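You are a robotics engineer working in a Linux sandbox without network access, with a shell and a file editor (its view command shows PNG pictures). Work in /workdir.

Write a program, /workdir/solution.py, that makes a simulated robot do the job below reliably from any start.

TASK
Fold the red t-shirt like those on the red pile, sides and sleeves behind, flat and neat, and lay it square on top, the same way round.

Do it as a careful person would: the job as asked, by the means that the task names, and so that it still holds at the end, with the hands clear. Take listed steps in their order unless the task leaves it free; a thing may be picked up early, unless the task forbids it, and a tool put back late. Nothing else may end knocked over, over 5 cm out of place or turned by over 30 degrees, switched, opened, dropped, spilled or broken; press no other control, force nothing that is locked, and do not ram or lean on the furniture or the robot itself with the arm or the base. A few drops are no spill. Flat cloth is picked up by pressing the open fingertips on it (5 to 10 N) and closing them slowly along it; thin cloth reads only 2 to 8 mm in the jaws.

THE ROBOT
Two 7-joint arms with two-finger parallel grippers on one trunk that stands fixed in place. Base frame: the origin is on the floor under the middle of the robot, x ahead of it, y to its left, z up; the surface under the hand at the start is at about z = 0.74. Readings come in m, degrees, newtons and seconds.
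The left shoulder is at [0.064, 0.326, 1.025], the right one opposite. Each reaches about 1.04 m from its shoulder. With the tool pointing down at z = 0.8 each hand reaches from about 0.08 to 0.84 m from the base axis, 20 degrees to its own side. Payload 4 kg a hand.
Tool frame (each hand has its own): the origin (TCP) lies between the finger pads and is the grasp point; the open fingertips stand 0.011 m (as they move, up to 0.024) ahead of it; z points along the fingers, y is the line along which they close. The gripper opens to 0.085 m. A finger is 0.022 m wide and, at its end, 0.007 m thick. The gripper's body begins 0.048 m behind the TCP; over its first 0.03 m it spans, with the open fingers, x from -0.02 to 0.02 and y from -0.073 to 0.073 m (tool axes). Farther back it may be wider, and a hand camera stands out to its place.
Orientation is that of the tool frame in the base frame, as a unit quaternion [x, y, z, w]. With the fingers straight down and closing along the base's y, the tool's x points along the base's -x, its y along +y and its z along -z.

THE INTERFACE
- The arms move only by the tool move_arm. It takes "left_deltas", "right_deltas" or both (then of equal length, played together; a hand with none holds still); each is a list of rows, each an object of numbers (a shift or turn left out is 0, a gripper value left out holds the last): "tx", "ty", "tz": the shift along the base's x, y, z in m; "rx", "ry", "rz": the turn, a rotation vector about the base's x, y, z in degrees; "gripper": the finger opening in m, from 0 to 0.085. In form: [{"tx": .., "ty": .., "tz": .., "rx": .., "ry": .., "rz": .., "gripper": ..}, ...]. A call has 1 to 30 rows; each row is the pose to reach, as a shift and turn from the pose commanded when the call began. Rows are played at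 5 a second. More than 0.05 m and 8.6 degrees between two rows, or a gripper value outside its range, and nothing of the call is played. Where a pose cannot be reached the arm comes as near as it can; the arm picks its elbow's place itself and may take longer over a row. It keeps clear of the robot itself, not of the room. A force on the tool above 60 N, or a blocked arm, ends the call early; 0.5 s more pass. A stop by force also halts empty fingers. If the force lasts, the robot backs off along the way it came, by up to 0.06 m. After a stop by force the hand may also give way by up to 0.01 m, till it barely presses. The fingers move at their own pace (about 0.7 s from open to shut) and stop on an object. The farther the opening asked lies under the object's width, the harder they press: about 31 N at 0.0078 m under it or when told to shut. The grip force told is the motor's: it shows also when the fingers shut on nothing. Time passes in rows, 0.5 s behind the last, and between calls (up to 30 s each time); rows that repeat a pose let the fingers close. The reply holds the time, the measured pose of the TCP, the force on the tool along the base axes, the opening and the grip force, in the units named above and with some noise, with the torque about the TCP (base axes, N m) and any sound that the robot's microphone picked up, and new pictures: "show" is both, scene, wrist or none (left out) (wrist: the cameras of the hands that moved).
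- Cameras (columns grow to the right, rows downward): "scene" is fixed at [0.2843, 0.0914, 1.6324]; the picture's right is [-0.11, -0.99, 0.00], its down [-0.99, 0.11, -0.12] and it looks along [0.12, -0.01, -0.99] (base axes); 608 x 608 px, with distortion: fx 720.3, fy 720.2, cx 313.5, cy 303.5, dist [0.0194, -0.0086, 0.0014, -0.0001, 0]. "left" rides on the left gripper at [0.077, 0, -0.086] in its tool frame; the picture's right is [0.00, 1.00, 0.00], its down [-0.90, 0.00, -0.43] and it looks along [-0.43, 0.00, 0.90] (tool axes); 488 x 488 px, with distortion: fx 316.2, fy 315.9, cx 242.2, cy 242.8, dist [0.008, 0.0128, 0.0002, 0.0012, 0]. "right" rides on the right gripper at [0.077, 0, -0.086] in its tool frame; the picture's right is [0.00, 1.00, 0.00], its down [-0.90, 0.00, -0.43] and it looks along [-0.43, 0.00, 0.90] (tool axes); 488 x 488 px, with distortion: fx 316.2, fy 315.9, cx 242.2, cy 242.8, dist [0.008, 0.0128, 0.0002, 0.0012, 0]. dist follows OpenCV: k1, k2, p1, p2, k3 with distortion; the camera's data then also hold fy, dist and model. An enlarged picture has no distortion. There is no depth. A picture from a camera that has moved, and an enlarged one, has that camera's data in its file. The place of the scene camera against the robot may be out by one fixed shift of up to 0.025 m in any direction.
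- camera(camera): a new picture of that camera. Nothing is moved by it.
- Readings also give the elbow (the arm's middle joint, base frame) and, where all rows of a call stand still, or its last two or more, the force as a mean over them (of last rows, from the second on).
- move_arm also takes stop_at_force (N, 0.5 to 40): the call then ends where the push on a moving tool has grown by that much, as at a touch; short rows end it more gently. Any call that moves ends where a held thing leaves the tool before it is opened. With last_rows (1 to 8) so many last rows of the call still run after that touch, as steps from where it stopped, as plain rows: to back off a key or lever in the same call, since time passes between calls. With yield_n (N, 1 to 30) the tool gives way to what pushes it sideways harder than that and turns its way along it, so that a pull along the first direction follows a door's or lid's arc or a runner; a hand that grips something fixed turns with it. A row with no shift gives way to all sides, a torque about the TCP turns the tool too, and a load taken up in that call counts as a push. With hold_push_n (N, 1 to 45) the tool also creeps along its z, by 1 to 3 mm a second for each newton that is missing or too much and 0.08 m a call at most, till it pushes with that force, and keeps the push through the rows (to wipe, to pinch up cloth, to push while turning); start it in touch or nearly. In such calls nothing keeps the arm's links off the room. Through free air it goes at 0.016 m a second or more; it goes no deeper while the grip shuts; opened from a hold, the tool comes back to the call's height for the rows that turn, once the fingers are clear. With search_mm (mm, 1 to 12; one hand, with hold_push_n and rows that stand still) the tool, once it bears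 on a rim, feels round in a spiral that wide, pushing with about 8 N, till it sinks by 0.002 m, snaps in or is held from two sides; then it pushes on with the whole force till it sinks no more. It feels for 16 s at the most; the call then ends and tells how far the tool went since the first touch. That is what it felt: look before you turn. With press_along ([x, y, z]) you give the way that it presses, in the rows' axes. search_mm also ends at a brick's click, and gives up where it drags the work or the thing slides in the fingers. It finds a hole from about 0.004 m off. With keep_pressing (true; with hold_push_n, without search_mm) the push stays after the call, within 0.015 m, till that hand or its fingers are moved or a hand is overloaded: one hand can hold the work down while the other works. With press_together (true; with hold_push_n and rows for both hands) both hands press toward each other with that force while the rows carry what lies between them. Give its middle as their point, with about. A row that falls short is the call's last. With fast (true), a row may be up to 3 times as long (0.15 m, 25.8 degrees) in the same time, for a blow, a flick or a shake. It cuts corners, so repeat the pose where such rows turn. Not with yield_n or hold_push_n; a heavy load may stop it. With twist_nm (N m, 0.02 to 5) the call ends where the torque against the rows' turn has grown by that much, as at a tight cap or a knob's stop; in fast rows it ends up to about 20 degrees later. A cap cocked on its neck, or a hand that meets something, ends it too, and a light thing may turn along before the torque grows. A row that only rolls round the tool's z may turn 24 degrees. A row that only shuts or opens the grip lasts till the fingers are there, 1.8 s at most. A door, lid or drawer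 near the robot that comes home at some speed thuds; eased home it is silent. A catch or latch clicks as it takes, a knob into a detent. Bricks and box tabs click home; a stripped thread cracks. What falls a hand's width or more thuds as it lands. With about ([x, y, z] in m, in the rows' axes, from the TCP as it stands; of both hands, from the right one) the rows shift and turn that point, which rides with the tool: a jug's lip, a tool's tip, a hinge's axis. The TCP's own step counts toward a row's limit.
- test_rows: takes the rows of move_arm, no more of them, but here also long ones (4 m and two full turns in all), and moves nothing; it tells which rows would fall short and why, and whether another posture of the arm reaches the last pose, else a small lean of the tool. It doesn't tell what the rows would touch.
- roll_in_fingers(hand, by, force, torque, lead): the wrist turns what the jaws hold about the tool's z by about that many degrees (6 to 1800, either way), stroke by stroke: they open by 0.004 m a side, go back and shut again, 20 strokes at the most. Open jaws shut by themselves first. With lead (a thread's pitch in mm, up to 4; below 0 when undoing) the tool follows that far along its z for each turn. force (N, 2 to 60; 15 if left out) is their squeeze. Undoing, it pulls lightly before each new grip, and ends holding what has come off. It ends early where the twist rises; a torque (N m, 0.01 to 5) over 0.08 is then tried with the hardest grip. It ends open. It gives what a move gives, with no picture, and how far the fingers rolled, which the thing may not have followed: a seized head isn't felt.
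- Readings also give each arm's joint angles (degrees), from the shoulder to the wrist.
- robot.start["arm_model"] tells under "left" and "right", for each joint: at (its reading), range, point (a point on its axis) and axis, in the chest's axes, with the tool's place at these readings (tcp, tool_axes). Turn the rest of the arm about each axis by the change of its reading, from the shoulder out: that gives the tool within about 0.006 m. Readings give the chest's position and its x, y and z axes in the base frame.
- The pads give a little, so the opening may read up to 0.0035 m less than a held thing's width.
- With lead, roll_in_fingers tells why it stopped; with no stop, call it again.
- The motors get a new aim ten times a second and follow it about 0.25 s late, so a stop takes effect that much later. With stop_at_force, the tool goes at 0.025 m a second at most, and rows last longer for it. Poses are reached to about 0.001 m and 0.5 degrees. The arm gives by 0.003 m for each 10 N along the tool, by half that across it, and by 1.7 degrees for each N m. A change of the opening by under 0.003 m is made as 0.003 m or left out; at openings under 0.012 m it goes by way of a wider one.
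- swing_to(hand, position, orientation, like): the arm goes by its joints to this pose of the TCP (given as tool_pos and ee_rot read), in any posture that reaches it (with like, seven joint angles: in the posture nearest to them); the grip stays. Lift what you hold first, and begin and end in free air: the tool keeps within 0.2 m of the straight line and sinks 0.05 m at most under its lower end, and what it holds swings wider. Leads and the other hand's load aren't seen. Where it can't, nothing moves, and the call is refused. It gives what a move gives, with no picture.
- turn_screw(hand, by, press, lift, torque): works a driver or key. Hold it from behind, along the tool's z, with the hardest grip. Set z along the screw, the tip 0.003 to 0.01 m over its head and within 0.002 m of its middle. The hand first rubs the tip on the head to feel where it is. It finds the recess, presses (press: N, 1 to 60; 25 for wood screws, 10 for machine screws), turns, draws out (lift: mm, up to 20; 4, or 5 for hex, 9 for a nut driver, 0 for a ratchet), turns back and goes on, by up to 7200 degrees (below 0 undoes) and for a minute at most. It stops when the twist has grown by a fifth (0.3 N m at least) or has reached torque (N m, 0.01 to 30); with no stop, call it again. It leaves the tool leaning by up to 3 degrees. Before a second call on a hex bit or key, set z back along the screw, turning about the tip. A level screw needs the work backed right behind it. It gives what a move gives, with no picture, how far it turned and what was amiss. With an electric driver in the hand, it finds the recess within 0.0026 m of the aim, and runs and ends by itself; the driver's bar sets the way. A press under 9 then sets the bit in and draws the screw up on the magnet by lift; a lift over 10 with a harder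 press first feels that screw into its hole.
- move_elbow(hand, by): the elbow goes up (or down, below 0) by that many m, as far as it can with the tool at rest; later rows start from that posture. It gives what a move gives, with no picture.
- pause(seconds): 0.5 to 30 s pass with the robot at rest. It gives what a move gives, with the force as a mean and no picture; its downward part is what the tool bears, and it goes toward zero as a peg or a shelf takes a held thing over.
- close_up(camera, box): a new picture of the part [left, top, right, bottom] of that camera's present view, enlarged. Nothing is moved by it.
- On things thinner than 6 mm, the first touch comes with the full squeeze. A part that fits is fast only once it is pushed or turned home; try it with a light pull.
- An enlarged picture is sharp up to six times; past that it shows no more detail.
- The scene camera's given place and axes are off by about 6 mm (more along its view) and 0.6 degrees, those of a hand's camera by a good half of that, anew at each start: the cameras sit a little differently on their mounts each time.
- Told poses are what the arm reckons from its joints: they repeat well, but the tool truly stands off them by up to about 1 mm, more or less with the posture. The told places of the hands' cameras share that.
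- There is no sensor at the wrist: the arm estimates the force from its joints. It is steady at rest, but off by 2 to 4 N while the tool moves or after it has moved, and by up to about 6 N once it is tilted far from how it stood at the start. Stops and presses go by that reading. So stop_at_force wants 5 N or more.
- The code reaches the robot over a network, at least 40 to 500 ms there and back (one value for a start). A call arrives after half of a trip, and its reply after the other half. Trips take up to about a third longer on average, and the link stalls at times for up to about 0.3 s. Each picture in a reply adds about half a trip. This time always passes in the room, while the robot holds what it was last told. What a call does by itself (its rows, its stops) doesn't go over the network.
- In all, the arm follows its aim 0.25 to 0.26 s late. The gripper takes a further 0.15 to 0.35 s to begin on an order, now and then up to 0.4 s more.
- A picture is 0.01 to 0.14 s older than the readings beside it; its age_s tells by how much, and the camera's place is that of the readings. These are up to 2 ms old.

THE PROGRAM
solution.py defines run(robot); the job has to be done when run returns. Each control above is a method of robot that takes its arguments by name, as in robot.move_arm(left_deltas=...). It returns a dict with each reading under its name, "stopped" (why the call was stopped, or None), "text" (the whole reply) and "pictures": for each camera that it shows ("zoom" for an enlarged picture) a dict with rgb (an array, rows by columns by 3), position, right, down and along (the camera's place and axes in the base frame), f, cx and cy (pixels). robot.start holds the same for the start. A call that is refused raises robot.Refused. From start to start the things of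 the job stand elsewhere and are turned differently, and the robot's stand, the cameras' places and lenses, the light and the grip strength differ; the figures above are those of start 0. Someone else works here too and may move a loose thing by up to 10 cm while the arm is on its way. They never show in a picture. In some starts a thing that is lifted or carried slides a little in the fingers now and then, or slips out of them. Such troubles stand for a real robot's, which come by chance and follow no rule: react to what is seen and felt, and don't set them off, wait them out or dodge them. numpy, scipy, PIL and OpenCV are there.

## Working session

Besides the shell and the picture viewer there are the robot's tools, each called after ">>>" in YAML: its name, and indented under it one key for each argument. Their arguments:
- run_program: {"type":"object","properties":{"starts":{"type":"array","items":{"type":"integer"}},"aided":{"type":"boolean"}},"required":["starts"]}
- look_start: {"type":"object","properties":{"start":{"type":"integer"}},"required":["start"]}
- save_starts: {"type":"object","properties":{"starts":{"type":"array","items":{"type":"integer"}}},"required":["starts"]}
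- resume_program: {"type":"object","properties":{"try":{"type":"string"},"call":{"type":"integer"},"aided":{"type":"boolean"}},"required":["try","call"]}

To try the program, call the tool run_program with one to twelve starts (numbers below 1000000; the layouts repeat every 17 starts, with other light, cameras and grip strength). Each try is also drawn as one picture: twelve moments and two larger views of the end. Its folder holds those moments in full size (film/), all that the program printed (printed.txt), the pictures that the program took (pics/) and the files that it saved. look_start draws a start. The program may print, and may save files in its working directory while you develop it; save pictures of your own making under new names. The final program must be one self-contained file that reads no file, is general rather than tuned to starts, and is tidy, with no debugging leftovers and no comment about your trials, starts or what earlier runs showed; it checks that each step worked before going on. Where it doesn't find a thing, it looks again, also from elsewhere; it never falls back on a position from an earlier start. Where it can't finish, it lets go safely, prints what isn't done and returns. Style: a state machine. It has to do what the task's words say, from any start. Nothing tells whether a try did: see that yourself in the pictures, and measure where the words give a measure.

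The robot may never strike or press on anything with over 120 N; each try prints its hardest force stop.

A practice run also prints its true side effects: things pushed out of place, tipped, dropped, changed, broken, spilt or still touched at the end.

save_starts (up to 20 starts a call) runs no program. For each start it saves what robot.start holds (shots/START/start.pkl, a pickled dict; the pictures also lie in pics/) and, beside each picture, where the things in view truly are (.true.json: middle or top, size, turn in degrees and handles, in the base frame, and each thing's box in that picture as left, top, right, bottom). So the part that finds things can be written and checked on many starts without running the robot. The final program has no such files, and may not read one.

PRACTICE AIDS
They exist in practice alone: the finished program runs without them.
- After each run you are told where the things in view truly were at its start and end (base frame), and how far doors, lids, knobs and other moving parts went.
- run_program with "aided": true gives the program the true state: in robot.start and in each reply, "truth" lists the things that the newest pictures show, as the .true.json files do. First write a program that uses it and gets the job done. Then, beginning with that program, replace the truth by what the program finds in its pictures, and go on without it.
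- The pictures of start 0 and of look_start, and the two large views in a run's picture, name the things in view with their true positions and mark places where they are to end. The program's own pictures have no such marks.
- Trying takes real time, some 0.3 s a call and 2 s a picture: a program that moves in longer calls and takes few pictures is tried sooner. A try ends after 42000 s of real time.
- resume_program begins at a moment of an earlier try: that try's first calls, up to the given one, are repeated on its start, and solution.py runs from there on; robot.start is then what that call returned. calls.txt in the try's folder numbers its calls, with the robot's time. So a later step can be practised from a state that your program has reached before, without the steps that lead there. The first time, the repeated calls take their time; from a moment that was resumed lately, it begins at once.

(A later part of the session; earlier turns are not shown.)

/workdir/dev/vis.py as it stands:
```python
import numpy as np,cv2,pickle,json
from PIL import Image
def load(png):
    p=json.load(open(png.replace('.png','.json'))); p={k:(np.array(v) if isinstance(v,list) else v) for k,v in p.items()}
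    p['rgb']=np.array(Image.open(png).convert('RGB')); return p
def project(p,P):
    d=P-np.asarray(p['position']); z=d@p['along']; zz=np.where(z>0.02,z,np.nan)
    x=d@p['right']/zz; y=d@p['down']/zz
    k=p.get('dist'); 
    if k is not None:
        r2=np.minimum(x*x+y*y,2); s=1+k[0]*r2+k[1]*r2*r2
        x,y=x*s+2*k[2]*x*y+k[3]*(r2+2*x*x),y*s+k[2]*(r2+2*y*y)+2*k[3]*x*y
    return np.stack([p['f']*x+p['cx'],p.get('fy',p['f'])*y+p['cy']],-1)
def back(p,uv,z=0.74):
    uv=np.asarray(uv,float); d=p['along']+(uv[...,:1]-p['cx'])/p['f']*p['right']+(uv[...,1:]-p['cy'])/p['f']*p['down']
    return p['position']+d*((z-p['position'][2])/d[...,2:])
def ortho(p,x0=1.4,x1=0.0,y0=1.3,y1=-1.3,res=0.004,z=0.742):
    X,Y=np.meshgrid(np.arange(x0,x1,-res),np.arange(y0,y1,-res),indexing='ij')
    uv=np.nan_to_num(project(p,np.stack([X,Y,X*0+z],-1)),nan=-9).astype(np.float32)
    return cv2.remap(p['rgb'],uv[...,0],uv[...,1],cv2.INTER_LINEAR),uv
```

```bash
cd /workdir; cat src/c_see.py
```

```text
# ---------------------------------------------------------------- seeing

def redness(rgb):
    rgb = cv2.GaussianBlur(rgb.astype(np.float32), (0, 0), 0.7)
    return (rgb[..., 0] - rgb[..., 1]) / (rgb[..., 0] + rgb[..., 1] + 12)


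def project(picture, points):
    """Pixels of points in the base frame; far outside for those behind the camera."""
    offset = np.asarray(points) - np.asarray(picture["position"])
    depth = offset @ np.asarray(picture["along"])
    x = offset @ np.asarray(picture["right"]) / np.maximum(depth, 1e-3)
    y = offset @ np.asarray(picture["down"]) / np.maximum(depth, 1e-3)
    k = picture.get("dist")
    if k is not None:
        r2 = np.minimum(x * x + y * y, 2.0)
        scale = 1 + k[0] * r2 + k[1] * r2 * r2
        x, y = (x * scale + 2 * k[2] * x * y + k[3] * (r2 + 2 * x * x),
                y * scale + 2 * k[3] * x * y + k[2] * (r2 + 2 * y * y))
    pixels = np.stack([picture["f"] * x + picture["cx"],
                       picture.get("fy", picture["f"]) * y + picture["cy"]], -1)
    return np.where((depth > 0.02)[..., None], np.clip(pixels, -1e4, 1e4), -1e4)


def past_fingers(picture):
    """A weight for each pixel of a hand camera: none where the gripper is in the way."""
    rows, cols = picture["rgb"].shape[:2]
    x = np.abs(np.arange(cols) - picture["cx"])[None, :] / picture["f"]
    y = (np.arange(rows) - picture["cy"])[:, None] / picture["f"]
    gap = 0.29 - 4.0 * (OPEN - picture.get("opening", OPEN))
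    free = (y < 0.115) | ((x < gap) & (y < 0.52)) | (x > 0.52 + 1.1 * (y - 0.115))
    free[[0, -1], :] = False
    free[:, [0, -1]] = False
    return np.minimum(cv2.distanceTransform(free.astype(np.uint8), cv2.DIST_L2, 3) / 30, 1)


def disc(radius):
    size = 2 * max(int(round(radius)), 1) + 1
    return cv2.getStructuringElement(cv2.MORPH_ELLIPSE, (size, size))


class TopView:
    """Pictures of the hand cameras, laid together on a level plane at height z."""

    def __init__(self, pictures, z, low=(0.0, -1.3), high=(1.3, 1.3), cell=0.003):
        self.low, self.cell = np.array(low, float), cell
        self.xy = np.stack(np.meshgrid(*(np.arange(a, b, cell) for a, b in zip(low, high)),
                                       indexing="ij"), -1)
        points = np.dstack([self.xy, np.full(self.xy.shape[:2], z)])
        self.layers = []
        for picture in pictures:
            pixels = project(picture, points).astype(np.float32)
            planes = np.dstack([redness(picture["rgb"]), picture["rgb"].mean(2),
                                past_fingers(picture)]).astype(np.float32)
            red, grey, weight = cv2.split(cv2.remap(planes, pixels, None, cv2.INTER_LINEAR))
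            ray = points - np.asarray(picture["position"])
            weight = weight * (ray[..., 2] ** 2 / norm(ray) ** 3) ** 2
            self.layers.append((red, grey, weight))
        total = sum(weight for _, _, weight in self.layers)
        self.seen = total > 0
        self.red = sum(red * weight for red, _, weight in self.layers) / (total + 1e-12)
        self.grey = sum(grey * weight for _, grey, weight in self.layers) / (total + 1e-12)

    def sample(self, plane, points, order=1):
        index = (np.asarray(points, float) - self.low) / self.cell
        return ndimage.map_coordinates(np.asarray(plane, np.float32), np.moveaxis(index, -1, 0).reshape(2, -1),
                                       order=order).reshape(index.shape[:-1])

    def grow(self, mask, by):
        change = cv2.dilate if by > 0 else cv2.erode
        return change(mask.astype(np.uint8), disc(abs(by) / self.cell)) > 0

    def blobs(self, table=None, without=None, least=0.004, rim=0.012):
        """The red things in view, largest first. From the table's `rim` outward, where the floor
        may show, they have to be redder."""
        level = 0.28
        if table is not None:
            margin = table.margin(self.xy)
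            inside = np.minimum(margin, table.length - table.local(self.xy)[0]) > rim
            level = np.where(inside, 0.19, np.where(margin > -0.08, 0.29, 9))
        red = self.red > level
        if without is not None:
            red &= ~without
        speck = 0.004 if table is None else self.cell
        red = self.grow(self.grow(red, -speck), speck)
        labels, count = ndimage.label(red)
        sizes = ndimage.sum(red, labels, range(1, count + 1)) * self.cell ** 2
        return [Blob(self, labels == k + 1) for k in np.argsort(-sizes) if sizes[k] > least]


class Blob:
    """One red thing in a top view, with the pale print on it."""

    def __init__(self, view, red):
        self.view = view
        self.mask = ndimage.binary_fill_holes(view.grow(view.grow(red, 0.006), -0.006) | red)
        self.points = view.xy[self.mask]
        self.area = len(self.points) * view.cell ** 2
        self.centre = self.points.mean(0)
        contours, _ = cv2.findContours(self.mask.astype(np.uint8), cv2.RETR_EXTERNAL, cv2.CHAIN_APPROX_NONE)
        self.outline = view.low + max(contours, key=len)[:, 0, ::-1] * view.cell
        inside = self.mask.astype(np.uint8)
        signed = cv2.distanceTransform(inside, cv2.DIST_L2, 5) - cv2.distanceTransform(1 - inside, cv2.DIST_L2, 5)
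        self.signed = (signed - 0.5 * np.sign(signed)) * view.cell
        self.whole = bool(view.seen[view.grow(self.mask, 0.01)].all())
        pale = (view.grow(self.mask, -0.008) & (view.red < 0.6 * np.median(view.red[red]))
                & (view.grey > 1.3 * np.median(view.grey[red])))
        self.print_points = view.xy[pale]
        self.print_area = len(self.print_points) * view.cell ** 2

    def mark(self, near):
        """The middle of the print that lies nearest, and the heading of its lines; None if there is none."""
        points = self.print_points
        for radius in (0.12, 0.09, 0.085):
            points = self.print_points[norm(self.print_points - near) < radius]
            if len(points) * self.view.cell ** 2 < 0.002:
                return None
            near = points.mean(0)
        return near, heading(np.linalg.eigh(np.cov(points.T))[1][:, 1])

    def tip(self, way):
        """The corner that reaches farthest along `way`, the way from it into the cloth, and
        whether the view ends there."""
        tip = self.outline[np.argmax(self.outline @ way)]
        inward = unit(self.points[norm(self.points - tip) < 0.04].mean(0) - tip)
        cut = self.view.sample(self.view.seen, tip + 0.008 * np.array([way, -inward])).min() < 0.5
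        return tip, inward, bool(cut)

    def sharpest(self, penalty):
        """The corner that stands out most, but for a `penalty` on the places of the outline."""
        size = 2 * int(0.03 / self.view.cell) + 1
        kernel = disc(size // 2).astype(np.float32)
        fill = self.view.sample(cv2.filter2D(self.mask.astype(np.float32), -1, kernel / kernel.sum()), self.outline)
        return self.outline[np.argmin(fill - 1.5 * norm(self.outline - self.centre) + penalty)]

    def grip_for(self, tip, opening):
        """Where to pinch this corner, and the way into the cloth, so that the fingers get no other cloth."""
        place = self.points[norm(self.points - tip) < 0.019].mean(0)
        inward = heading(self.points[norm(self.points - tip) < 0.03].mean(0) - tip)

        def foreign(angle):
            way = toward(angle)
            fingers = [place + 0.012 * way + side * (opening / 2 + 0.007) * left_of(way) for side in (1, -1)]
            return self.depth(fingers).max() + 1e-4 * abs(angle - inward)
        return place, toward(min(inward + np.arange(-30, 31, 5), key=foreign))

    def depth(self, points):
        """The distance of the points from the outline, positive inside."""
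        index = np.clip((np.asarray(points) - self.view.low) / self.view.cell, 0, np.array(self.mask.shape) - 1.001)
        return self.view.sample(self.signed, self.view.low + index * self.view.cell)

    def edge(self, start, way):
        """Where a ray from inside leaves the cloth."""
        points = start + np.arange(0, 0.8, 0.001)[:, None] * way
        inside = self.depth(points) > 0
        if not inside.any():
            raise Setback("the cloth is not where it was laid")
        first = inside.argmax()
        return points[first + np.append(inside[first:], False).argmin() - 1]


class Frame:
    """Axes on the table: `along` runs to the right and `back` away from the robot."""

    def __init__(self, corner, back):
        self.corner, self.back, self.along = corner, back, -left_of(back)

    def point(self, along, back):
        return self.corner + np.multiply.outer(along, self.along) + np.multiply.outer(back, self.back)

    def local(self, xy):
        offset = np.asarray(xy)[..., :2] - self.corner
        return offset @ self.along, offset @ self.back


class Table(Frame):
    """The table top, from its near left corner; its length is as much as was seen."""

    def __init__(self, corner, back, depth, length):
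        super().__init__(corner, back)
        self.depth, self.length = depth, length

    def margin(self, xy):
        along, back = self.local(xy)
        return np.minimum(along, np.minimum(back, self.depth - back))


def find_table(view, shirt, pile):
    """The table under the shirt and the pile, and whether its left end was seen."""
    inside, near_cloth = shirt.centre, view.grow(shirt.mask | pile.mask, 0.05)
    edge = []
    for red, grey, weight in view.layers:
        seen = view.grow(weight > 0, -0.01) & ~view.grow(near_cloth & (red > 0.3), 0.03)
        top = view.grow(view.grow((red < 0.11) & (grey > 95), -0.012), 0.012)
        edge.append(view.xy[seen & top & ~view.grow(top, -view.cell)])
    edge = np.concatenate(edge)
    best = (0, None, None)
    for angle in np.arange(-65, 65, 0.25):
        back = toward(angle)
        counts, bins = np.histogram(edge @ back, np.arange(0.1, max(inside @ back - 0.05, 0.15), 0.004))
        counts = np.convolve(counts, [1, 2, 1], "same")
        if counts.max() > best[0]:
            best = (counts.max(), back, bins[counts.argmax()] + 0.002)
    if best[0] * view.cell < 0.5:
        return None, False
    _, back, near = best
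    along = -left_of(back)

    def first_edge(start, way, across):
        """How far from `start` the first straight step in brightness lies, and whether there is one."""
        steps = np.arange(0, 1.4, view.cell)
        points = start + steps[:, None, None] * way + across[None, :, None] * left_of(way)
        strength = np.zeros(len(steps) - 4)
        seen_to = 0.0
        for red, grey, weight in view.layers:
            valid = view.sample(view.grow(weight > 0, -0.01) & ~view.grow(near_cloth & (red > 0.3), 0.02), points) > 0.9
            value = np.log(view.sample(grey, points) + 10)
            change = np.where(valid[4:] & valid[:-4], value[4:] - value[:-4], np.nan)
            enough = np.isfinite(change).sum(1) > 0.4 * len(across)
            if enough.any():
                low, high = np.nanpercentile(change[enough], [25, 75], axis=1)
                strength[enough] = np.maximum(strength[enough], np.maximum(low, -high))
                seen_to = max(seen_to, steps[2:-2][enough].max())
        found = np.flatnonzero(strength > 0.05)
        if not len(found):
            return seen_to, False
        return steps[2 + found[0] + strength[found[0]:found[0] + 5].argmax()], True

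    foot = inside + (near - inside @ back) * back
    across = np.arange(-0.22, 0.22, 0.01)
    depth = 0.5 + first_edge(foot + 0.5 * back - 0.15 * along, back, across)[0]
    to_left, left_seen = first_edge(foot + 0.33 * back, -along, across)
    to_right = first_edge(foot + 0.33 * back, along, across)[0]
    return Table(foot - to_left * along, back, depth, to_left + to_right), left_seen


class Packet:
    """A folded shirt seen from above: its middle, the way to its collar and its size."""

    def __init__(self, centre, up, width, length):
        self.centre, self.up, self.width, self.length = np.array(centre), np.array(up), width, length
        self.side = left_of(self.up)

    def point(self, up, side):
        return self.centre + up * self.up + side * self.side

    def local(self, xy):
        offset = np.asarray(xy)[..., :2] - self.centre
        return offset @ self.up, offset @ self.side

    def corners(self):
        return np.array([self.point(u * self.length / 2, s * self.width / 2)
                         for u, s in ((1, 1), (1, -1), (-1, -1), (-1, 1))])

    def distance(self, xy):
        """From its edge, negative inside."""
        up, side = self.local(xy)
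        up, side = np.abs(up) - self.length / 2, np.abs(side) - self.width / 2
        return np.hypot(np.maximum(up, 0), np.maximum(side, 0)) + np.minimum(np.maximum(up, side), 0)

    def moved(self, by, turn=0.0):
        return Packet(self.centre + by, toward(heading(self.up) + turn), self.width, self.length)


def fit_packet(blob, up=None):
    """The rectangle along the blob's sides and fold that ends at the collar's points. Unless
    `up` says roughly where the collar is, it is at the end whose edge is the more jagged."""
    centre, size, angle = cv2.minAreaRect(blob.outline.astype(np.float32))
    if (size[0] < size[1]) if up is None else abs(toward(angle) @ up) < 0.7:
        size, angle = size[::-1], angle + 90
    packet = Packet(centre, toward(angle), size[1], size[0])
    along, across = packet.local(blob.outline)
    roughness = []
    for end in (1, -1):
        rim = (end * along > packet.length / 2 - 0.045) & (np.abs(across) < 0.4 * packet.width)
        curve = np.polyfit(across[rim], along[rim], 2) if rim.sum() > 10 else [0]
        roughness.append(np.std(along[rim] - np.polyval(curve, across[rim])) if rim.any() else 0)
    if roughness[1] > roughness[0] if up is None else packet.up @ up < 0:
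        angle, along = angle + 180, -along
    body = blob.outline[along < packet.length / 2 - 0.06]

    def build(p):
        top = np.array(centre) + size[0] * toward(angle) / 2
        way = toward(p[0])
        return Packet(top + p[1] * left_of(way) - p[3] / 2 * way, way, p[2], p[3])

    packet = build(optimize.least_squares(lambda p: build(p).distance(body), [angle, 0, size[1], size[0]],
                                          loss="soft_l1", f_scale=0.003, x_scale=[100, 1, 1, 1]).x)
    along, across = packet.local(blob.outline)
    points = [along[(np.abs(sign * across - 0.07) < 0.05)].max(initial=0) for sign in (1, -1)]
    extra = np.mean(points) - packet.length / 2
    packet = Packet(packet.point(extra / 2, 0), packet.up, packet.width, packet.length + extra)
    packet.misfit = float(np.mean(np.abs(packet.distance(body))))
    return packet


def along_line(*corners):
    return np.concatenate([np.linspace(a, b, max(round(norm(np.subtract(b, a)) / 0.014), 1), endpoint=False)
                           for a, b in zip(corners, corners[1:])])


class Pattern:
    """One half of the flat shirt, laid somewhere on the table. Its places are given from the
    middle of the hem, out to the side and up to the collar."""

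    HEM, ARMPIT, CUFF, SLEEVE = (0.252, 0.0), (0.25, 0.423), (0.293, 0.408), (0.368, 0.527)
    SHOULDER, NECK, PRINT = (0.206, 0.628), (0.075, 0.688), 0.475
    COLLAR = along_line((-0.097, 0.672), (-0.075, 0.688), (-0.04, 0.674), (0.0, 0.67),
                        (0.04, 0.674), NECK, (0.097, 0.672))
    TOP = np.concatenate([COLLAR, COLLAR, along_line((0.097, 0.672), SHOULDER, (0.28, 0.582))])
    ARM = along_line((0.28, 0.582), SLEEVE, CUFF, ARMPIT, (0.25, 0.3))
    FOOT = along_line((-0.06, 0.0), HEM, (0.25, 0.38))
    BODY = np.array([(out, up) for out in (0.02, 0.1, 0.18) for up in np.arange(0.3, 0.62, 0.06)])

    def __init__(self, origin, angle, mirror):
        self.origin, self.angle, self.mirror = np.array(origin), angle, mirror
        self.up = toward(angle)
        self.out = mirror * left_of(self.up)

    def point(self, place):
        return self.origin + np.asarray(place) @ np.array([self.out, self.up])

    def misfit(self, blob, rim, shifts=np.zeros(2)):
        """The mean distance of this part of the pattern's edge from the outline."""
        return np.minimum(np.abs(blob.depth(self.point(rim) + shifts[..., None, :])), 0.02).mean(-1)

    def uncovered(self, blob, places, shifts=np.zeros(2)):
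        return np.clip(-blob.depth(self.point(places) + shifts[..., None, :]), 0, 0.02).mean(-1)

    def refined(self, blob, rim):
        pivot = rim.mean(0)

        def build(p):
            turned = Pattern((0, 0), self.angle + np.degrees(p[2] / 0.2), self.mirror)
            return Pattern(self.point(pivot) + p[:2] - turned.point(pivot), turned.angle, self.mirror)

        def residual(p):
            return np.append(blob.depth(build(p).point(rim)), 0.1 * p)

        return build(optimize.least_squares(residual, np.zeros(3), loss="cauchy", f_scale=0.005, max_nfev=25,
                                            jac=lambda p: optimize.approx_fprime(p, residual, 0.001)).x)


class Side:
    """One side of the shirt as it lies: `top` is the pattern fitted to its collar and shoulder,
    `corner` that of its hem."""

    def __init__(self, blob, top):
        self.top = top
        expected = top.point(Pattern.HEM)
        near = blob.outline[norm(blob.outline - expected) < 0.2]
        self.corner, self.open_hem = None, False
        self.doubt = (top.misfit(blob, Pattern.TOP) + 0.3 * top.misfit(blob, Pattern.ARM)
                      + top.uncovered(blob, Pattern.BODY))
        if not len(near):
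            self.doubt += 0.02
            return
        self.corner = near[np.argmax(near @ (0.5 * top.out - top.up))]
        self.doubt += 0.03 * norm(self.corner - expected)
        offsets = np.array([(out, up) for out in np.arange(-0.04, 0.07, 0.01) for up in np.arange(-0.06, 0.04, 0.01)])
        guesses = []
        for angle in top.angle + np.arange(-40, 41, 4):
            foot = Pattern((0, 0), angle, top.mirror)
            shifts = self.corner - foot.point(Pattern.HEM - offsets)
            misfit = foot.misfit(blob, Pattern.FOOT, shifts) + foot.uncovered(blob, [(0.2, 0.05), (0.1, 0.05)], shifts)
            guesses.append((misfit.min(), Pattern(shifts[misfit.argmin()], angle, top.mirror)))
        foot = min(guesses, key=lambda guess: guess[0])[1].refined(blob, Pattern.FOOT)
        self.open_hem = foot.misfit(blob, Pattern.FOOT) < 0.0032


def find_sides(blob):
    """The places where a side of the pattern fits the blob's outline, the surest first."""
    anchors = blob.outline[::max(int(0.006 / blob.view.cell), 1)]
    guesses = []
    for mirror in (1, -1):
        for angle in range(0, 360, 4):
            top = Pattern((0, 0), angle, mirror)
            shifts = anchors - top.point(Pattern.NECK)
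            misfit = (top.misfit(blob, Pattern.TOP, shifts) + 0.3 * top.misfit(blob, Pattern.ARM[::2], shifts)
                      + top.uncovered(blob, Pattern.BODY[::2], shifts))
            guesses.append((misfit.min(), Pattern(shifts[misfit.argmin()], angle, mirror)))
    tops = []
    for _, top in sorted(guesses, key=lambda guess: guess[0]):
        new = all(t.mirror != top.mirror or norm(t.point(t.NECK) - top.point(t.NECK)) > 0.04 for t in tops)
        if new and len(tops) < 5:
            tops.append(top)
    return sorted((Side(blob, top.refined(blob, Pattern.TOP)) for top in tops), key=lambda side: side.doubt)
```

```bash
cd /workdir; cat src/a_head.py src/d_cell.py
```

```text
"""Unfolds a crumpled t-shirt, folds it like those on the pile and lays it on top."""
from typing import NamedTuple

import cv2
import numpy as np
from scipy import ndimage, optimize
from scipy.spatial.transform import Rotation

HANDS = ("left", "right")
OPEN = 0.085
CLEAR = 0.135
FINGERS_DOWN = Rotation.from_quat([0, 1, 0, 0])


class Setback(Exception):
    """A step did not work; the state machine looks again and goes on from what it sees."""


class Missed(Setback):
    """A pinch or a look came up empty; nothing was changed, so the step can be tried again."""


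class Stuck(Setback):
    """An arm did not get where it was sent."""


class GiveUp(Exception):
    """The job cannot be finished."""


def norm(v):
    return np.linalg.norm(v, axis=-1)


def unit(v):
    v = np.asarray(v, float)
    return v / max(norm(v), 1e-9)


def heading(v):
    return float(np.degrees(np.arctan2(v[1], v[0])))


def toward(degrees):
    return np.array([np.cos(np.radians(degrees)), np.sin(np.radians(degrees))])


def left_of(v):
    return np.array([-v[1], v[0]])


def wrap(degrees, period=360.0):
    return (degrees + period / 2) % period - period / 2


def at(xy, z):
    return np.array([xy[0], xy[1], z], float)


def other(hand):
    return HANDS[hand == "left"]



# ---------------------------------------------------------------- skills

class Lay(NamedTuple):
    """How cloth is laid down from both hands."""
    span: float         # between the two pinches
    hang: float         # their height while it hangs
    reach: float        # how far from its shoulder a hand may let go
    drop: float         # the height at which they let go
    collar: str         # the hand beside which the collar stands out


class Bench:
    """The work place as far as it is known, and what the hands can do there."""

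    def __init__(self, robot):
        self.arms = Arms(robot)
        self.level = 0.74
        self.table = None
        self.pile = None
        self.spot = None
        self.twist = {}
        self.let_go = np.zeros((0, 2))
        self.misses = 0

    def above(self, xy, height):
        return at(xy, self.level + height)

    def room(self, xy):
        """The distance from the table's edges and from the pile."""
        return np.minimum(self.table.margin(xy), self.pile.distance(xy))

    def places(self, step=0.015):
        along, back = np.meshgrid(np.arange(0.0, 1.4, step), np.arange(0.0, self.table.depth, step))
        return self.table.point(along.ravel(), back.ravel())

    def beyond(self, hand, xy, radius, inner=0.28):
        """How far the places lie outside the region in which that hand works with ease."""
        arm = self.arms[hand]
        r, offset = arm.radius(xy), xy - arm.shoulder[:2]
        across = offset[..., 1] * (-1 if hand == "left" else 1)
        limits = [r - radius, inner - r, np.minimum(inner - 0.01 - xy[..., 0], 0.6 - np.abs(xy[..., 1])),
                  0.24 * across - 0.97 * offset[..., 0], self.table.local(xy)[1] - self.table.depth + 0.1]
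        return np.maximum(limits, 0).sum(0)

    def aside(self, hand, wide=False):
        """A pose out of the other hand's way; `wide` takes the left hand as far out as the table goes."""
        arm = self.arms[hand]
        xy = arm.shoulder[:2] + ([0.42, 0.08] if hand == "left" else [0.3, -0.32])
        if wide and hand == "left":
            xy = xy + np.clip(self.table.local(xy)[0], 0, 0.33) * np.array([-0.4, 1])
        return Pose(self.above(xy, 0.45), arm.yaw_for(xy), OPEN, lean=10)

    def park(self, hand):
        """Takes the hand aside in a fresh posture, or straight if there is no room to swing."""
        try:
            self.arms.swing(hand, self.aside(hand))
        except Stuck:
            self.arms.move({hand: self.aside(hand, wide=self.table is not None)}, 0.09)

    def go(self, ways, step=0.09, **options):
        """A move that has to arrive, with everything still in the hands that were to keep it."""
        holding = [hand for hand in HANDS if self.arms.holds(hand)]
        stop = self.arms.move(ways, step, **options)
        for hand in holding:
            if self.arms.pose[hand].grip == 0 and not self.arms.holds(hand):
                raise Setback(f"the cloth slipped out of the {hand} hand")
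        if stop and "stop_at_force" not in options:
            raise Stuck(stop)
        return stop

    @staticmethod
    def through(*stations):
        """The ways of the hands through stations, each of which has a pose for every hand."""
        return {hand: [station[hand] for station in stations] for hand in stations[0]}

    def look(self, targets, height=0.52, **others):
        """Pictures of places on the table, one for each hand named."""
        poses = {hand: self.arms[hand].overlook(xy, self.level + height, self.level) for hand, xy in targets.items()}
        self.go({**poses, **others}, step=0.12, show="wrist")
        return self.arms.pictures(targets)

    def cloth(self, pictures, near, reach=0.5, height=0.003, cell=0.003):
        """The shirt, or its part around `near`, as these pictures show it."""
        view = TopView(pictures, self.level + height, near - reach, near + reach, cell)
        blobs = view.blobs(self.table, self.pile.distance(view.xy) < 0.02, least=0.0006)
        if not blobs:
            raise Setback("no cloth in view")
        return min(blobs, key=lambda blob: norm(blob.points - near).min() - 2 * blob.area)

    def pinch_pose(self, hand, xy, inward, opening, yaw=None, avoid=None):
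        """The pose at which both fingertips touch the table around xy. They close across `inward` as
        nearly as the arm's reach and the points to `avoid` allow, the hand turned about as `yaw`."""
        arm = self.arms[hand]
        near = arm.yaw_for(xy) if yaw is None else yaw
        wish = near + wrap(heading(inward) - near, 180)
        turns, leans = (grid.ravel() for grid in np.meshgrid(np.arange(-90, 91, 3.0), np.arange(-50, 51, 1.0)))
        middle = arm.yaw_for(xy)
        yaws = np.clip(wish + turns, middle - 160, middle + 160)
        tilts = leans[:, None] * toward(yaws).T
        pos = self.above(xy, finger_reach(opening))
        strain = arm.strain(pos, tilts)
        cost = np.abs(yaws - wish) + 1.2 * np.abs(leans) + 1e5 * strain
        if avoid is not None:
            wrists = pos - arm.hand * pointing(tilts)
            cost += 2000 * np.maximum(0.75 * CLEAR - norm(wrists[:, None] - avoid).min(1), 0)
        best = np.argmin(cost)
        if strain[best] > 0.005:
            raise Setback("the cloth lies out of reach")
        lean = np.radians(abs(leans[best]))
        back = finger_reach(opening) * np.sin(lean) - min(0.057 * lean, 0.008)
        pos = self.above(xy - back * unit(tilts[best]), finger_reach(opening) * np.cos(lean) + 0.011 * np.sin(lean))
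        return Pose(pos, yaws[best], opening, tilt=tilts[best])

    def closing(self, hand, rows):
        """Poses that shut the fingers with their tips at one height."""
        start = self.arms.pose[hand]
        grips = [*np.linspace(start.grip, 0, rows + 1)[1:], 0, 0]
        return [start.raised(finger_reach(grip) - finger_reach(start.grip) - 0.002 + 0.0006 * (k % 2)).but(grip=grip)
                for k, grip in enumerate(grips)]

    def pinch(self, places, thick=0.002, least=None, firm=7):
        """Presses the open fingertips on the cloth and shuts them slowly along it. `places` holds for
        each hand the point, the way in which the cloth is to leave the fingers, their opening and,
        if it matters, the hand's yaw. `least` holds the readings that the cloth in the jaws must have,
        and `firm` is the grip force that will do. After each miss the fingers go a little farther in."""
        arms = self.arms
        poses = {}
        for hand in sorted(places, key=lambda hand: -arms[hand].radius(places[hand][0])):
            beside = poses if len(places) == 2 else arms.pose
            avoid = arms[other(hand)].skeleton(beside[other(hand)]) if other(hand) in beside else None
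            xy, inward, *rest = places[hand]
            poses[hand] = self.pinch_pose(hand, xy + 0.003 * self.misses * unit(inward), inward, *rest, avoid=avoid)
            self.twist[hand] = poses[hand].yaw - heading(inward)
        self.go({hand: [pose.raised(thick + 0.05), pose.raised(thick + 0.012)] for hand, pose in poses.items()},
                step=[0.09, 0.04])
        for hand, pose in poses.items():
            if not self.go({hand: pose.raised(-0.014)}, 0.005, stop_at_force=6):
                raise Setback("the fingers did not meet the table")
        rows = int(np.ceil(max(pose.grip for pose in poses.values()) / 0.01))
        self.go({hand: self.closing(hand, rows) for hand in places}, step=0.04, rest=2)
        for rise in (0, 0.003):
            self.tighten([hand for hand in places if arms.reading[hand + "_grip_force"] < firm], rise)
        if not all(arms.holds(hand) and arms.width(hand) > (least or {}).get(hand, 0.0014) for hand in places):
            self.release(places)
            raise Missed("the fingers pinched too little")

    def tighten(self, hands, rise):
        """Fingers that have stopped on a soft bunch of cloth take hold anew."""
        arms = self.arms
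        for grips in ({hand: max(arms.width(hand) - 0.0034, 0.001) for hand in hands}, dict.fromkeys(hands, 0)):
            if grips:
                arms.move({hand: [arms.pose[hand].raised(rise / 2 + 0.0003 * (k % 2)).but(grip=grip) for k in range(3)]
                           for hand, grip in grips.items()})

    def pinch_tip(self, hand, tip, way):
        """Looks closely at a corner of the cloth that points along `way`, and pinches it."""
        for _ in range(3):
            pose = self.pinch_pose(hand, tip, way, OPEN)
            self.go({hand: pose.but(pos=pose.pos - 0.13 * self.arms[hand].orientation(pose).apply([0, 0, 1]))},
                    show="wrist")
            blob = self.cloth(self.arms.pictures([hand]), tip, reach=0.14, height=0.006, cell=0.0015)
            tip, inward, cut = blob.tip(way)
            if not cut:
                return self.pinch({hand: (tip + 0.022 * inward, inward, 0.04)}, thick=0.004)
        raise Setback("the corner is not where it was seen")

    def release(self, hands, opening=0.035, rise=0.1):
        """Opens the fingers where they are and draws them back off the cloth."""
        ways = {}
        for hand in hands:
            pose = self.arms.pose[hand]
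            away = unit([0, 0, 1] - self.arms.rot(hand).apply([0, 0, 1])) * (pose.pos[2] < self.level + 0.3)
            ways[hand] = [pose.but(pos=pose.pos + way * away, grip=opening)
                          for way in (0.001, 0.002, 0.003, 0.005, 0.025, rise)]
        self.go(ways, step=[0.04] * 5 + [0.08])

    def put_down(self):
        """Lowers what the hands hold, and lets go."""
        holding = [hand for hand in HANDS if self.arms.holds(hand)]
        if holding:
            self.arms.move({hand: self.arms.pose[hand].raised(min(self.level + 0.14 - self.arms.pos(hand)[2], 0))
                            for hand in holding})
        self.release(HANDS)

    def let_down(self, hand, xy):
        """Lifts what this hand holds, and lets it down on the table at this place."""
        pose = self.arms.pose[hand]
        self.go({hand: [pose.raised(max(self.level + 0.4 - pose.pos[2], 0)),
                        *(self.holding(hand, xy, height, pose.yaw) for height in (0.7, 0.1))]}, step=0.06)
        self.release([hand])

    def pat(self, places, along):
        """Presses the right hand's open fingertips on these places of the pile."""
        away = []
        for xy in places:
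            pose = self.pinch_pose("right", xy, left_of(along), OPEN)
            self.go({"right": away + [pose.raised(0.12), pose.raised(0.08)]}, step=0.06)
            self.go({"right": pose.raised(0.042)}, 0.005, stop_at_force=6)
            away = [pose.raised(0.12)]
        self.go({"right": away})

    def lift(self, hands, height=0.04):
        return {hand: self.arms.pose[hand].raised(height) for hand in hands}

    def holding(self, hand, xy, height, yaw, lean=0.0, cant=0.0):
        """The pose in which the fingertips hold cloth at this place; `cant` tilts them toward the other arm."""
        arm = self.arms[hand]
        tilt = cant * toward(arm.azimuth(xy) + (-90 if hand == "left" else 90))
        pose = Pose(self.above(xy, height + 0.018), arm.yaw_for(xy, yaw), lean=lean, tilt=tilt)
        return pose.but(pos=self.above(xy, height) - arm.fingertips(pose))

    def yaw_along(self, hand, pull):
        """The yaw at which the cloth in this hand leaves it along `pull`."""
        now = self.arms.pose[hand].yaw
        return now + wrap(heading(pull) + self.twist[hand] - now)

    def carrying(self, hand, xy, height, pull):
        return self.holding(hand, xy, height, self.yaw_along(hand, pull))

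    def apart(self, places):
        """Poses for both hands, each with its place, height and yaw. As far as the arms need to keep
        clear of each other, the near hand leans and the far one holds its wrist aside."""
        near, far = sorted(HANDS, key=lambda hand: self.arms[hand].radius(places[hand][0]))
        choices = []
        for lean, cant in ((0, 0), (8, 0), (16, 0), (24, 0), (24, 6), (32, 6), (32, 12), (32, 18), (40, 18), (40, 24)):
            poses = {far: self.holding(far, *places[far], cant=cant), near: self.holding(near, *places[near], lean)}
            gap = self.arms.gap(poses)
            if gap > CLEAR:
                return poses
            choices.append((gap - 5 * self.arms[far].shortfall(poses[far]), poses))
        return max(choices, key=lambda choice: choice[0])[1]

    def turning_yaw(self, hand, start, stations, across, turn):
        """The yaw for a pinch that closes across `across`, from which the hand can turn with the cloth
        and go to the stations with its camera clear of what is below."""
        arm = self.arms[hand]
        tilt = arm.easy_tilt(Pose(self.above(stations[-1], 0.05)))

        def cost(yaw):
            return (abs(arm.yaw_for(start, yaw) - yaw) + max(tilt @ toward(yaw + turn) - 10, 0)
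                    + sum(abs(arm.yaw_for(xy, yaw + turn) - yaw - turn) for xy in stations)
                    + 0.01 * abs(yaw + turn / 2 - arm.yaw_for(start)))
        return min(heading(across) + 180 * np.arange(-1, 4), key=cost)

    def crossing(self, left, right):
        """How far two hands at these places get under each other's arms."""
        depth = 0
        for hand, own, far, sign in (("right", right, left, 1), ("left", left, right, -1)):
            shoulder = self.arms[other(hand)].shoulder[:2]
            arm, offset = far - shoulder, own - shoulder
            aside = sign * (arm[..., 1] * offset[..., 0] - arm[..., 0] * offset[..., 1]) / norm(arm)
            depth = depth + np.maximum(0.12 - aside, 0) * (norm(offset) < norm(arm) + 0.1)
        return depth

    def pushing(self, xy, lean):
        """The pose that holds the right hand's open fingertips just over the table at xy, side by side
        along the pile. The fingers point to the pile's left by `lean`, or as the arm's reach needs."""
        pile = self.pile
        leans, cants = (grid.ravel() for grid in np.meshgrid(np.arange(-50, 41.0), np.arange(-20, 21.0)))
        tilts = cants[:, None] * pile.up + leans[:, None] * pile.side
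        reach = finger_reach(OPEN)
        strain = self.arms["right"].strain(self.above(xy, reach + 0.008), tilts)
        best = np.argmin(np.abs(leans - lean) + 3 * np.abs(cants) + 1e5 * strain)
        tilt = np.radians(tilts[best])
        height = 0.004 + reach * np.cos(norm(tilt)) + 0.011 * abs(tilt @ pile.side) + 0.05 * abs(tilt @ pile.up)
        return Pose(self.above(xy - reach * tilt, height), heading(pile.side), OPEN, tilt=tilts[best])

    def push_pile(self, shift, lean):
        """Slides the pile sideways by its lowest edge, with the fingers leant under its top by `lean`."""
        pile = self.pile
        way = unit(shift)
        touch = pile.centre - way * (pile.width / 2 + 0.016) / max(abs(way @ pile.side), 0.7)
        poses = [self.pushing(touch + run * way, lean * np.sign(way @ pile.side))
                 for run in np.linspace(-0.04, norm(shift), 6)]
        end = poses[-1].but(pos=poses[-1].pos - at(0.03 * way, 0))
        self.go({"right": [poses[0].raised(0.16), *poses, end, end.raised(0.14)], "left": self.aside("left")},
                step=[0.1, 0.045] + [0.025] * 6 + [0.07])
        self.pile = pile.moved(shift)

    def between(self, left, right):
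        """Poses of both hands that hold cloth between them, each at its place and height."""
        along = right[0] - left[0]
        return self.apart({"left": (*left, self.yaw_along("left", along)),
                           "right": (*right, self.yaw_along("right", -along))})

    def abreast(self, middle, along, span, height):
        """The same at one height; `along` runs from the left hand to the right one."""
        return self.between((middle - span / 2 * along, height), (middle + span / 2 * along, height))

    def held(self):
        """The way from the left hand's pinch to the right one's."""
        return self.arms.grasp("right") - self.arms.grasp("left")

    def span(self):
        return norm(self.held())

    def tension(self):
        """How hard the cloth between the hands pulls them together."""
        way = unit(self.arms.pos("right") - self.arms.pos("left"))
        return float((self.arms.force("left") - self.arms.force("right")) @ way / 2)

    def plan_lane(self, lay, way, later):
        """Where to lay cloth that hangs from both hands, moving away from the robot (`way` 1) or
        toward it (-1). `later` tells how hard the next grips would be in such lanes. Gives a frame
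        at the middle of the held edge and how far the hands can travel."""
        ends = dict(zip(HANDS, (-lay.span / 2, lay.span / 2)))
        flare = {lay.collar: 0.085, other(lay.collar): 0.03}
        origins = self.places()
        plans = []
        for angle in range(-60, 61, 5):
            lanes = Frame(origins, toward(heading(self.table.back) + angle))
            cost = 0.0004 * abs(angle) + 1.5 * np.maximum(0.03 - self.room(lanes.point(0, -way * lay.hang)), 0)
            for hand, end in ends.items():
                for into, radius, inner, weight in ((0, lay.reach, 0.28, 2), (0, lay.reach + 0.065, 0.28, 6),
                                                    (0.29, 0.72, 0.28, 1), (lay.hang - 0.08, 0.9, 0.22, 2),
                                                    (lay.hang, 0.9, 0.22, 0.5), (lay.hang / 2, 0, 0.28, 0.02)):
                    cost += weight * self.beyond(hand, lanes.point(end, -way * into), radius, inner)
                for extra, into in ((0.02, 0), (flare[hand], 0.2), (flare[hand], 0.29), (flare[hand] / 2, 0.4)):
                    cost += 3 * np.maximum(0.025 - self.room(lanes.point(end + np.sign(end) * extra, -way * into)), 0)
            cost += later(lanes) + 3 * np.maximum(lay.span / 2 + 0.1 - (self.pile.centre - origins) @ lanes.along, 0)
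            plans.append((cost.min(), Frame(origins[cost.argmin()], lanes.back)))
        lane = min(plans, key=lambda plan: plan[0])[1]
        travels = np.arange(lay.hang, 0.3, -0.01)
        excess = sum(self.beyond(hand, lane.point(end + 0 * travels, -way * travels), 0.92, 0.22)
                     for hand, end in ends.items())
        return lane, travels[np.argmin(excess)]

    def hang_and_lay(self, lay, way, later):
        """Lifts the cloth by the two pinches, spreads it and lays it down so that it trails
        behind the hands."""
        lane, travel = self.plan_lane(lay, way, later)
        self.spot = lane.point(0, -way * 0.22)

        def poses(into, height, span):
            return self.abreast(lane.point(0, -way * into), lane.along, span, height - 0.018)
        safe = min(lay.span, max(self.span() + 0.01, lay.span - 0.12))
        self.go(self.through(self.lift(HANDS), poses(travel, lay.hang, safe)), step=[0.04, 0.075],
                rest=3 * (safe == lay.span))
        for _ in range(2):
            if (self.span() > lay.span - 0.003 or not self.go(poses(travel, lay.hang, lay.span), 0.01, stop_at_force=6)
                    or self.tension() > 3.5):
                break
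        span = self.span() - np.clip((self.tension() - 4) / 400, 0, 0.03)
        self.go(self.through(poses(travel - 0.03, lay.hang - 0.03, span), poses(min(travel - 0.04, 0.4), 0.41, span),
                             poses(0.04, lay.drop + 0.025, span), poses(0, lay.drop, span - 0.02)), step=0.055)
        self.let_go = np.array([self.arms.grasp(hand) for hand in HANDS])
        self.release(HANDS)
```

```bash
cd /workdir; ls; ls runs 2>/dev/null | tail -30; cat dev/rp.py; cat dev/fin.py
```

```text
dev
f1.png
f2.png
o.png
o2.png
o3.png
pics
runs
shots
solution.py
src
start0
021_start58
021_start59
021_start60
021_start61
021_start62
022_start66
023_start63
023_start64
023_start65
023_start67
023_start68
023_start69
023_start70
023_start71
023_start72
023_start73
023_start74
023_start75
024_start0
024_start1
024_start10
024_start12
024_start13
024_start16
024_start2
024_start3
024_start5
024_start6
024_start7
024_start8
"""rebuilds the program's view of a finished try from its pictures"""
import sys,glob,pickle,os; sys.path.insert(0,'/workdir/dev')
exec(open('/workdir/dev/next.py').read())
from vis import load
class R: start=pickle.load(open('/workdir/shots/0/start.pkl','rb'))
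def pics(k,*ns,run='023'): return [load(f) for n in ns for f in sorted(glob.glob(f'/workdir/runs/{run}_start{k}/pics/{n:03d}_*.png')) if 'scene' not in f]
def nums(k,run='023'): return sorted({int(os.path.basename(f)[:3]) for f in glob.glob(f'/workdir/runs/{run}_start{k}/pics/*.png')})[1:]
def job(k,run='023'):
    j=Job(R); ns=nums(k,run); used=[ns.pop(0),ns.pop(0)]
    j.scan=lambda: pics(k,*used,run=run)
    def look(t,*a,**kw):
        n=ns.pop(0); return [p for p,f in zip(pics(k,n,run=run),[f for f in sorted(glob.glob(f'/workdir/runs/{run}_start{k}/pics/{n:03d}_*.png'))]) if any(h in os.path.basename(f) for h in t)]
    j.look=look; j.survey(); j.ns=ns
    return j
"""last picture of each try in the true pile's frame: true outline (cyan), +2.5 cm (green)"""
import sys,glob,os; sys.path.insert(0,'/workdir/dev')
from hm import *
from vis import load
P={63:(0.491,-0.443,-77),64:(0.494,-0.553,-94),65:(0.575,-0.487,-69),67:None,68:(0.549,-0.376,-89),69:(0.702,-0.213,-110),70:(0.6,-0.756,-70),71:(0.529,-0.378,-94),72:(0.486,-0.72,-96),73:(0.488,-0.279,-97),74:(0.655,-0.32,-110)}
P[67]=(0.67,-0.423,-93)
ims=[]
for k in map(int,sys.argv[3:]):
    f=sorted(glob.glob(f'/workdir/runs/023_start{k}/pics/*_right.png'))[-1]; p=load(f)
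    x,y,a=P[k]; pile=Packet((x,y),toward(a+90),0.286,0.372)
    im,px=rortho([p],pile.centre,pile.up,0.25,0.2,0.001,0.792)
    cv2.polylines(im,[np.array([px(q) for q in pile.corners()])],True,(255,255,0),1)
    cv2.polylines(im,[np.array([px(q) for q in Packet(pile.centre,pile.up,0.336,0.422).corners()])],True,(0,255,0),1)
    v=TopView([p],0.792,pile.centre-0.35,pile.centre+0.35,0.002); b=[b for b in v.blobs() if b.depth(pile.centre)>0.03][0]
    u,s=pile.local(b.outline); m=b.mark(pile.point(-0.02,0))
    print(k,os.path.basename(f),'beyond true outline: collar %.3f fold %.3f left %.3f right %.3f'%(u.max()-.186,-u.min()-.186,s.max()-.143,-s.min()-.143),'print',np.round(pile.local(m[0]),3),'slant %.1f'%wrap(m[1]-heading(pile.side),180))
    cv2.putText(im,str(k),(4,18),0,.6,(0,0,0),3); cv2.putText(im,str(k),(4,18),0,.6,(255,255,255),1); ims.append(im)
cols=int(sys.argv[2])
while len(ims)%cols: ims.append(ims[0]*0)
tile(ims,cols,sys.argv[1])
```

```bash
cd /workdir; for k in 64 70 71; do echo == $k; cat runs/023_start$k/printed.txt; done; for k in 1 16; do echo == 024 $k; cat runs/024_start$k/printed.txt; done
```

```text
== 64
    0 s  survey
   21 s  make room
   21 s  take corner
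   33 s  take opposite
   53 s  lay diagonal
   67 s  inspect
   88 s  lay by side
  100 s  inspect
  130 s  fold in half
  141 s  fetch pile
  157 s  take side line
  176 s  lay on pile
  191 s  check packet
  193 s  smooth
  224 s  check pile
  227 s  return pile
The shirt lies folded on the pile.
== 70
    0 s  survey
   23 s  make room
   23 s  take corner
   44 s  take opposite
   67 s  lay diagonal
   80 s  inspect
  102 s  lay by side
  116 s  inspect
  142 s  fold in half
  155 s  fetch pile
  180 s  take side line
  201 s  lay on pile
  217 s  check packet
  219 s  smooth
  250 s  check pile
  253 s  return pile
The shirt lies folded on the pile.
== 71
    0 s  survey
   22 s  make room
   22 s  take corner
   33 s  take opposite
   66 s  lay diagonal
   80 s  inspect
  104 s  lay by side
  117 s  inspect
  140 s  fold in half
  151 s  fetch pile
  167 s  take side line
         setback: the fingers pinched too little
  189 s  take side line
  210 s  lay on pile
  227 s  check packet
  229 s  take again
  242 s  lay on pile
  258 s  check packet
  260 s  smooth
  293 s  check pile
  296 s  return pile
The shirt lies folded on the pile.
== 024 1
    0 s  survey
   21 s  make room
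   33 s  take corner
   63 s  take opposite
   88 s  lay diagonal
  104 s  inspect
  110 s  take corner
  123 s  take opposite
  152 s  lay diagonal
  168 s  inspect
  174 s  take corner
  186 s  take opposite
  214 s  take opposite
Traceback (most recent call last):
  File "solution.py", line 1782, in run
    raise RuntimeError('test build: stops on purpose')
RuntimeError: test build: stops on purpose
== 024 16
    0 s  survey
   19 s  make room
   19 s  take corner
   29 s  take opposite
   52 s  lay diagonal
         setback: test: the cloth left the left hand
   58 s  recover
   66 s  take opposite
   93 s  take opposite
  117 s  lay diagonal
  132 s  inspect
  137 s  take corner
  148 s  take opposite
  180 s  take opposite
  204 s  lay diagonal
  218 s  inspect
Traceback (most recent call last):
  File "solution.py", line 1782, in run
    raise RuntimeError('test build: stops on purpose')
RuntimeError: test build: stops on purpose
```

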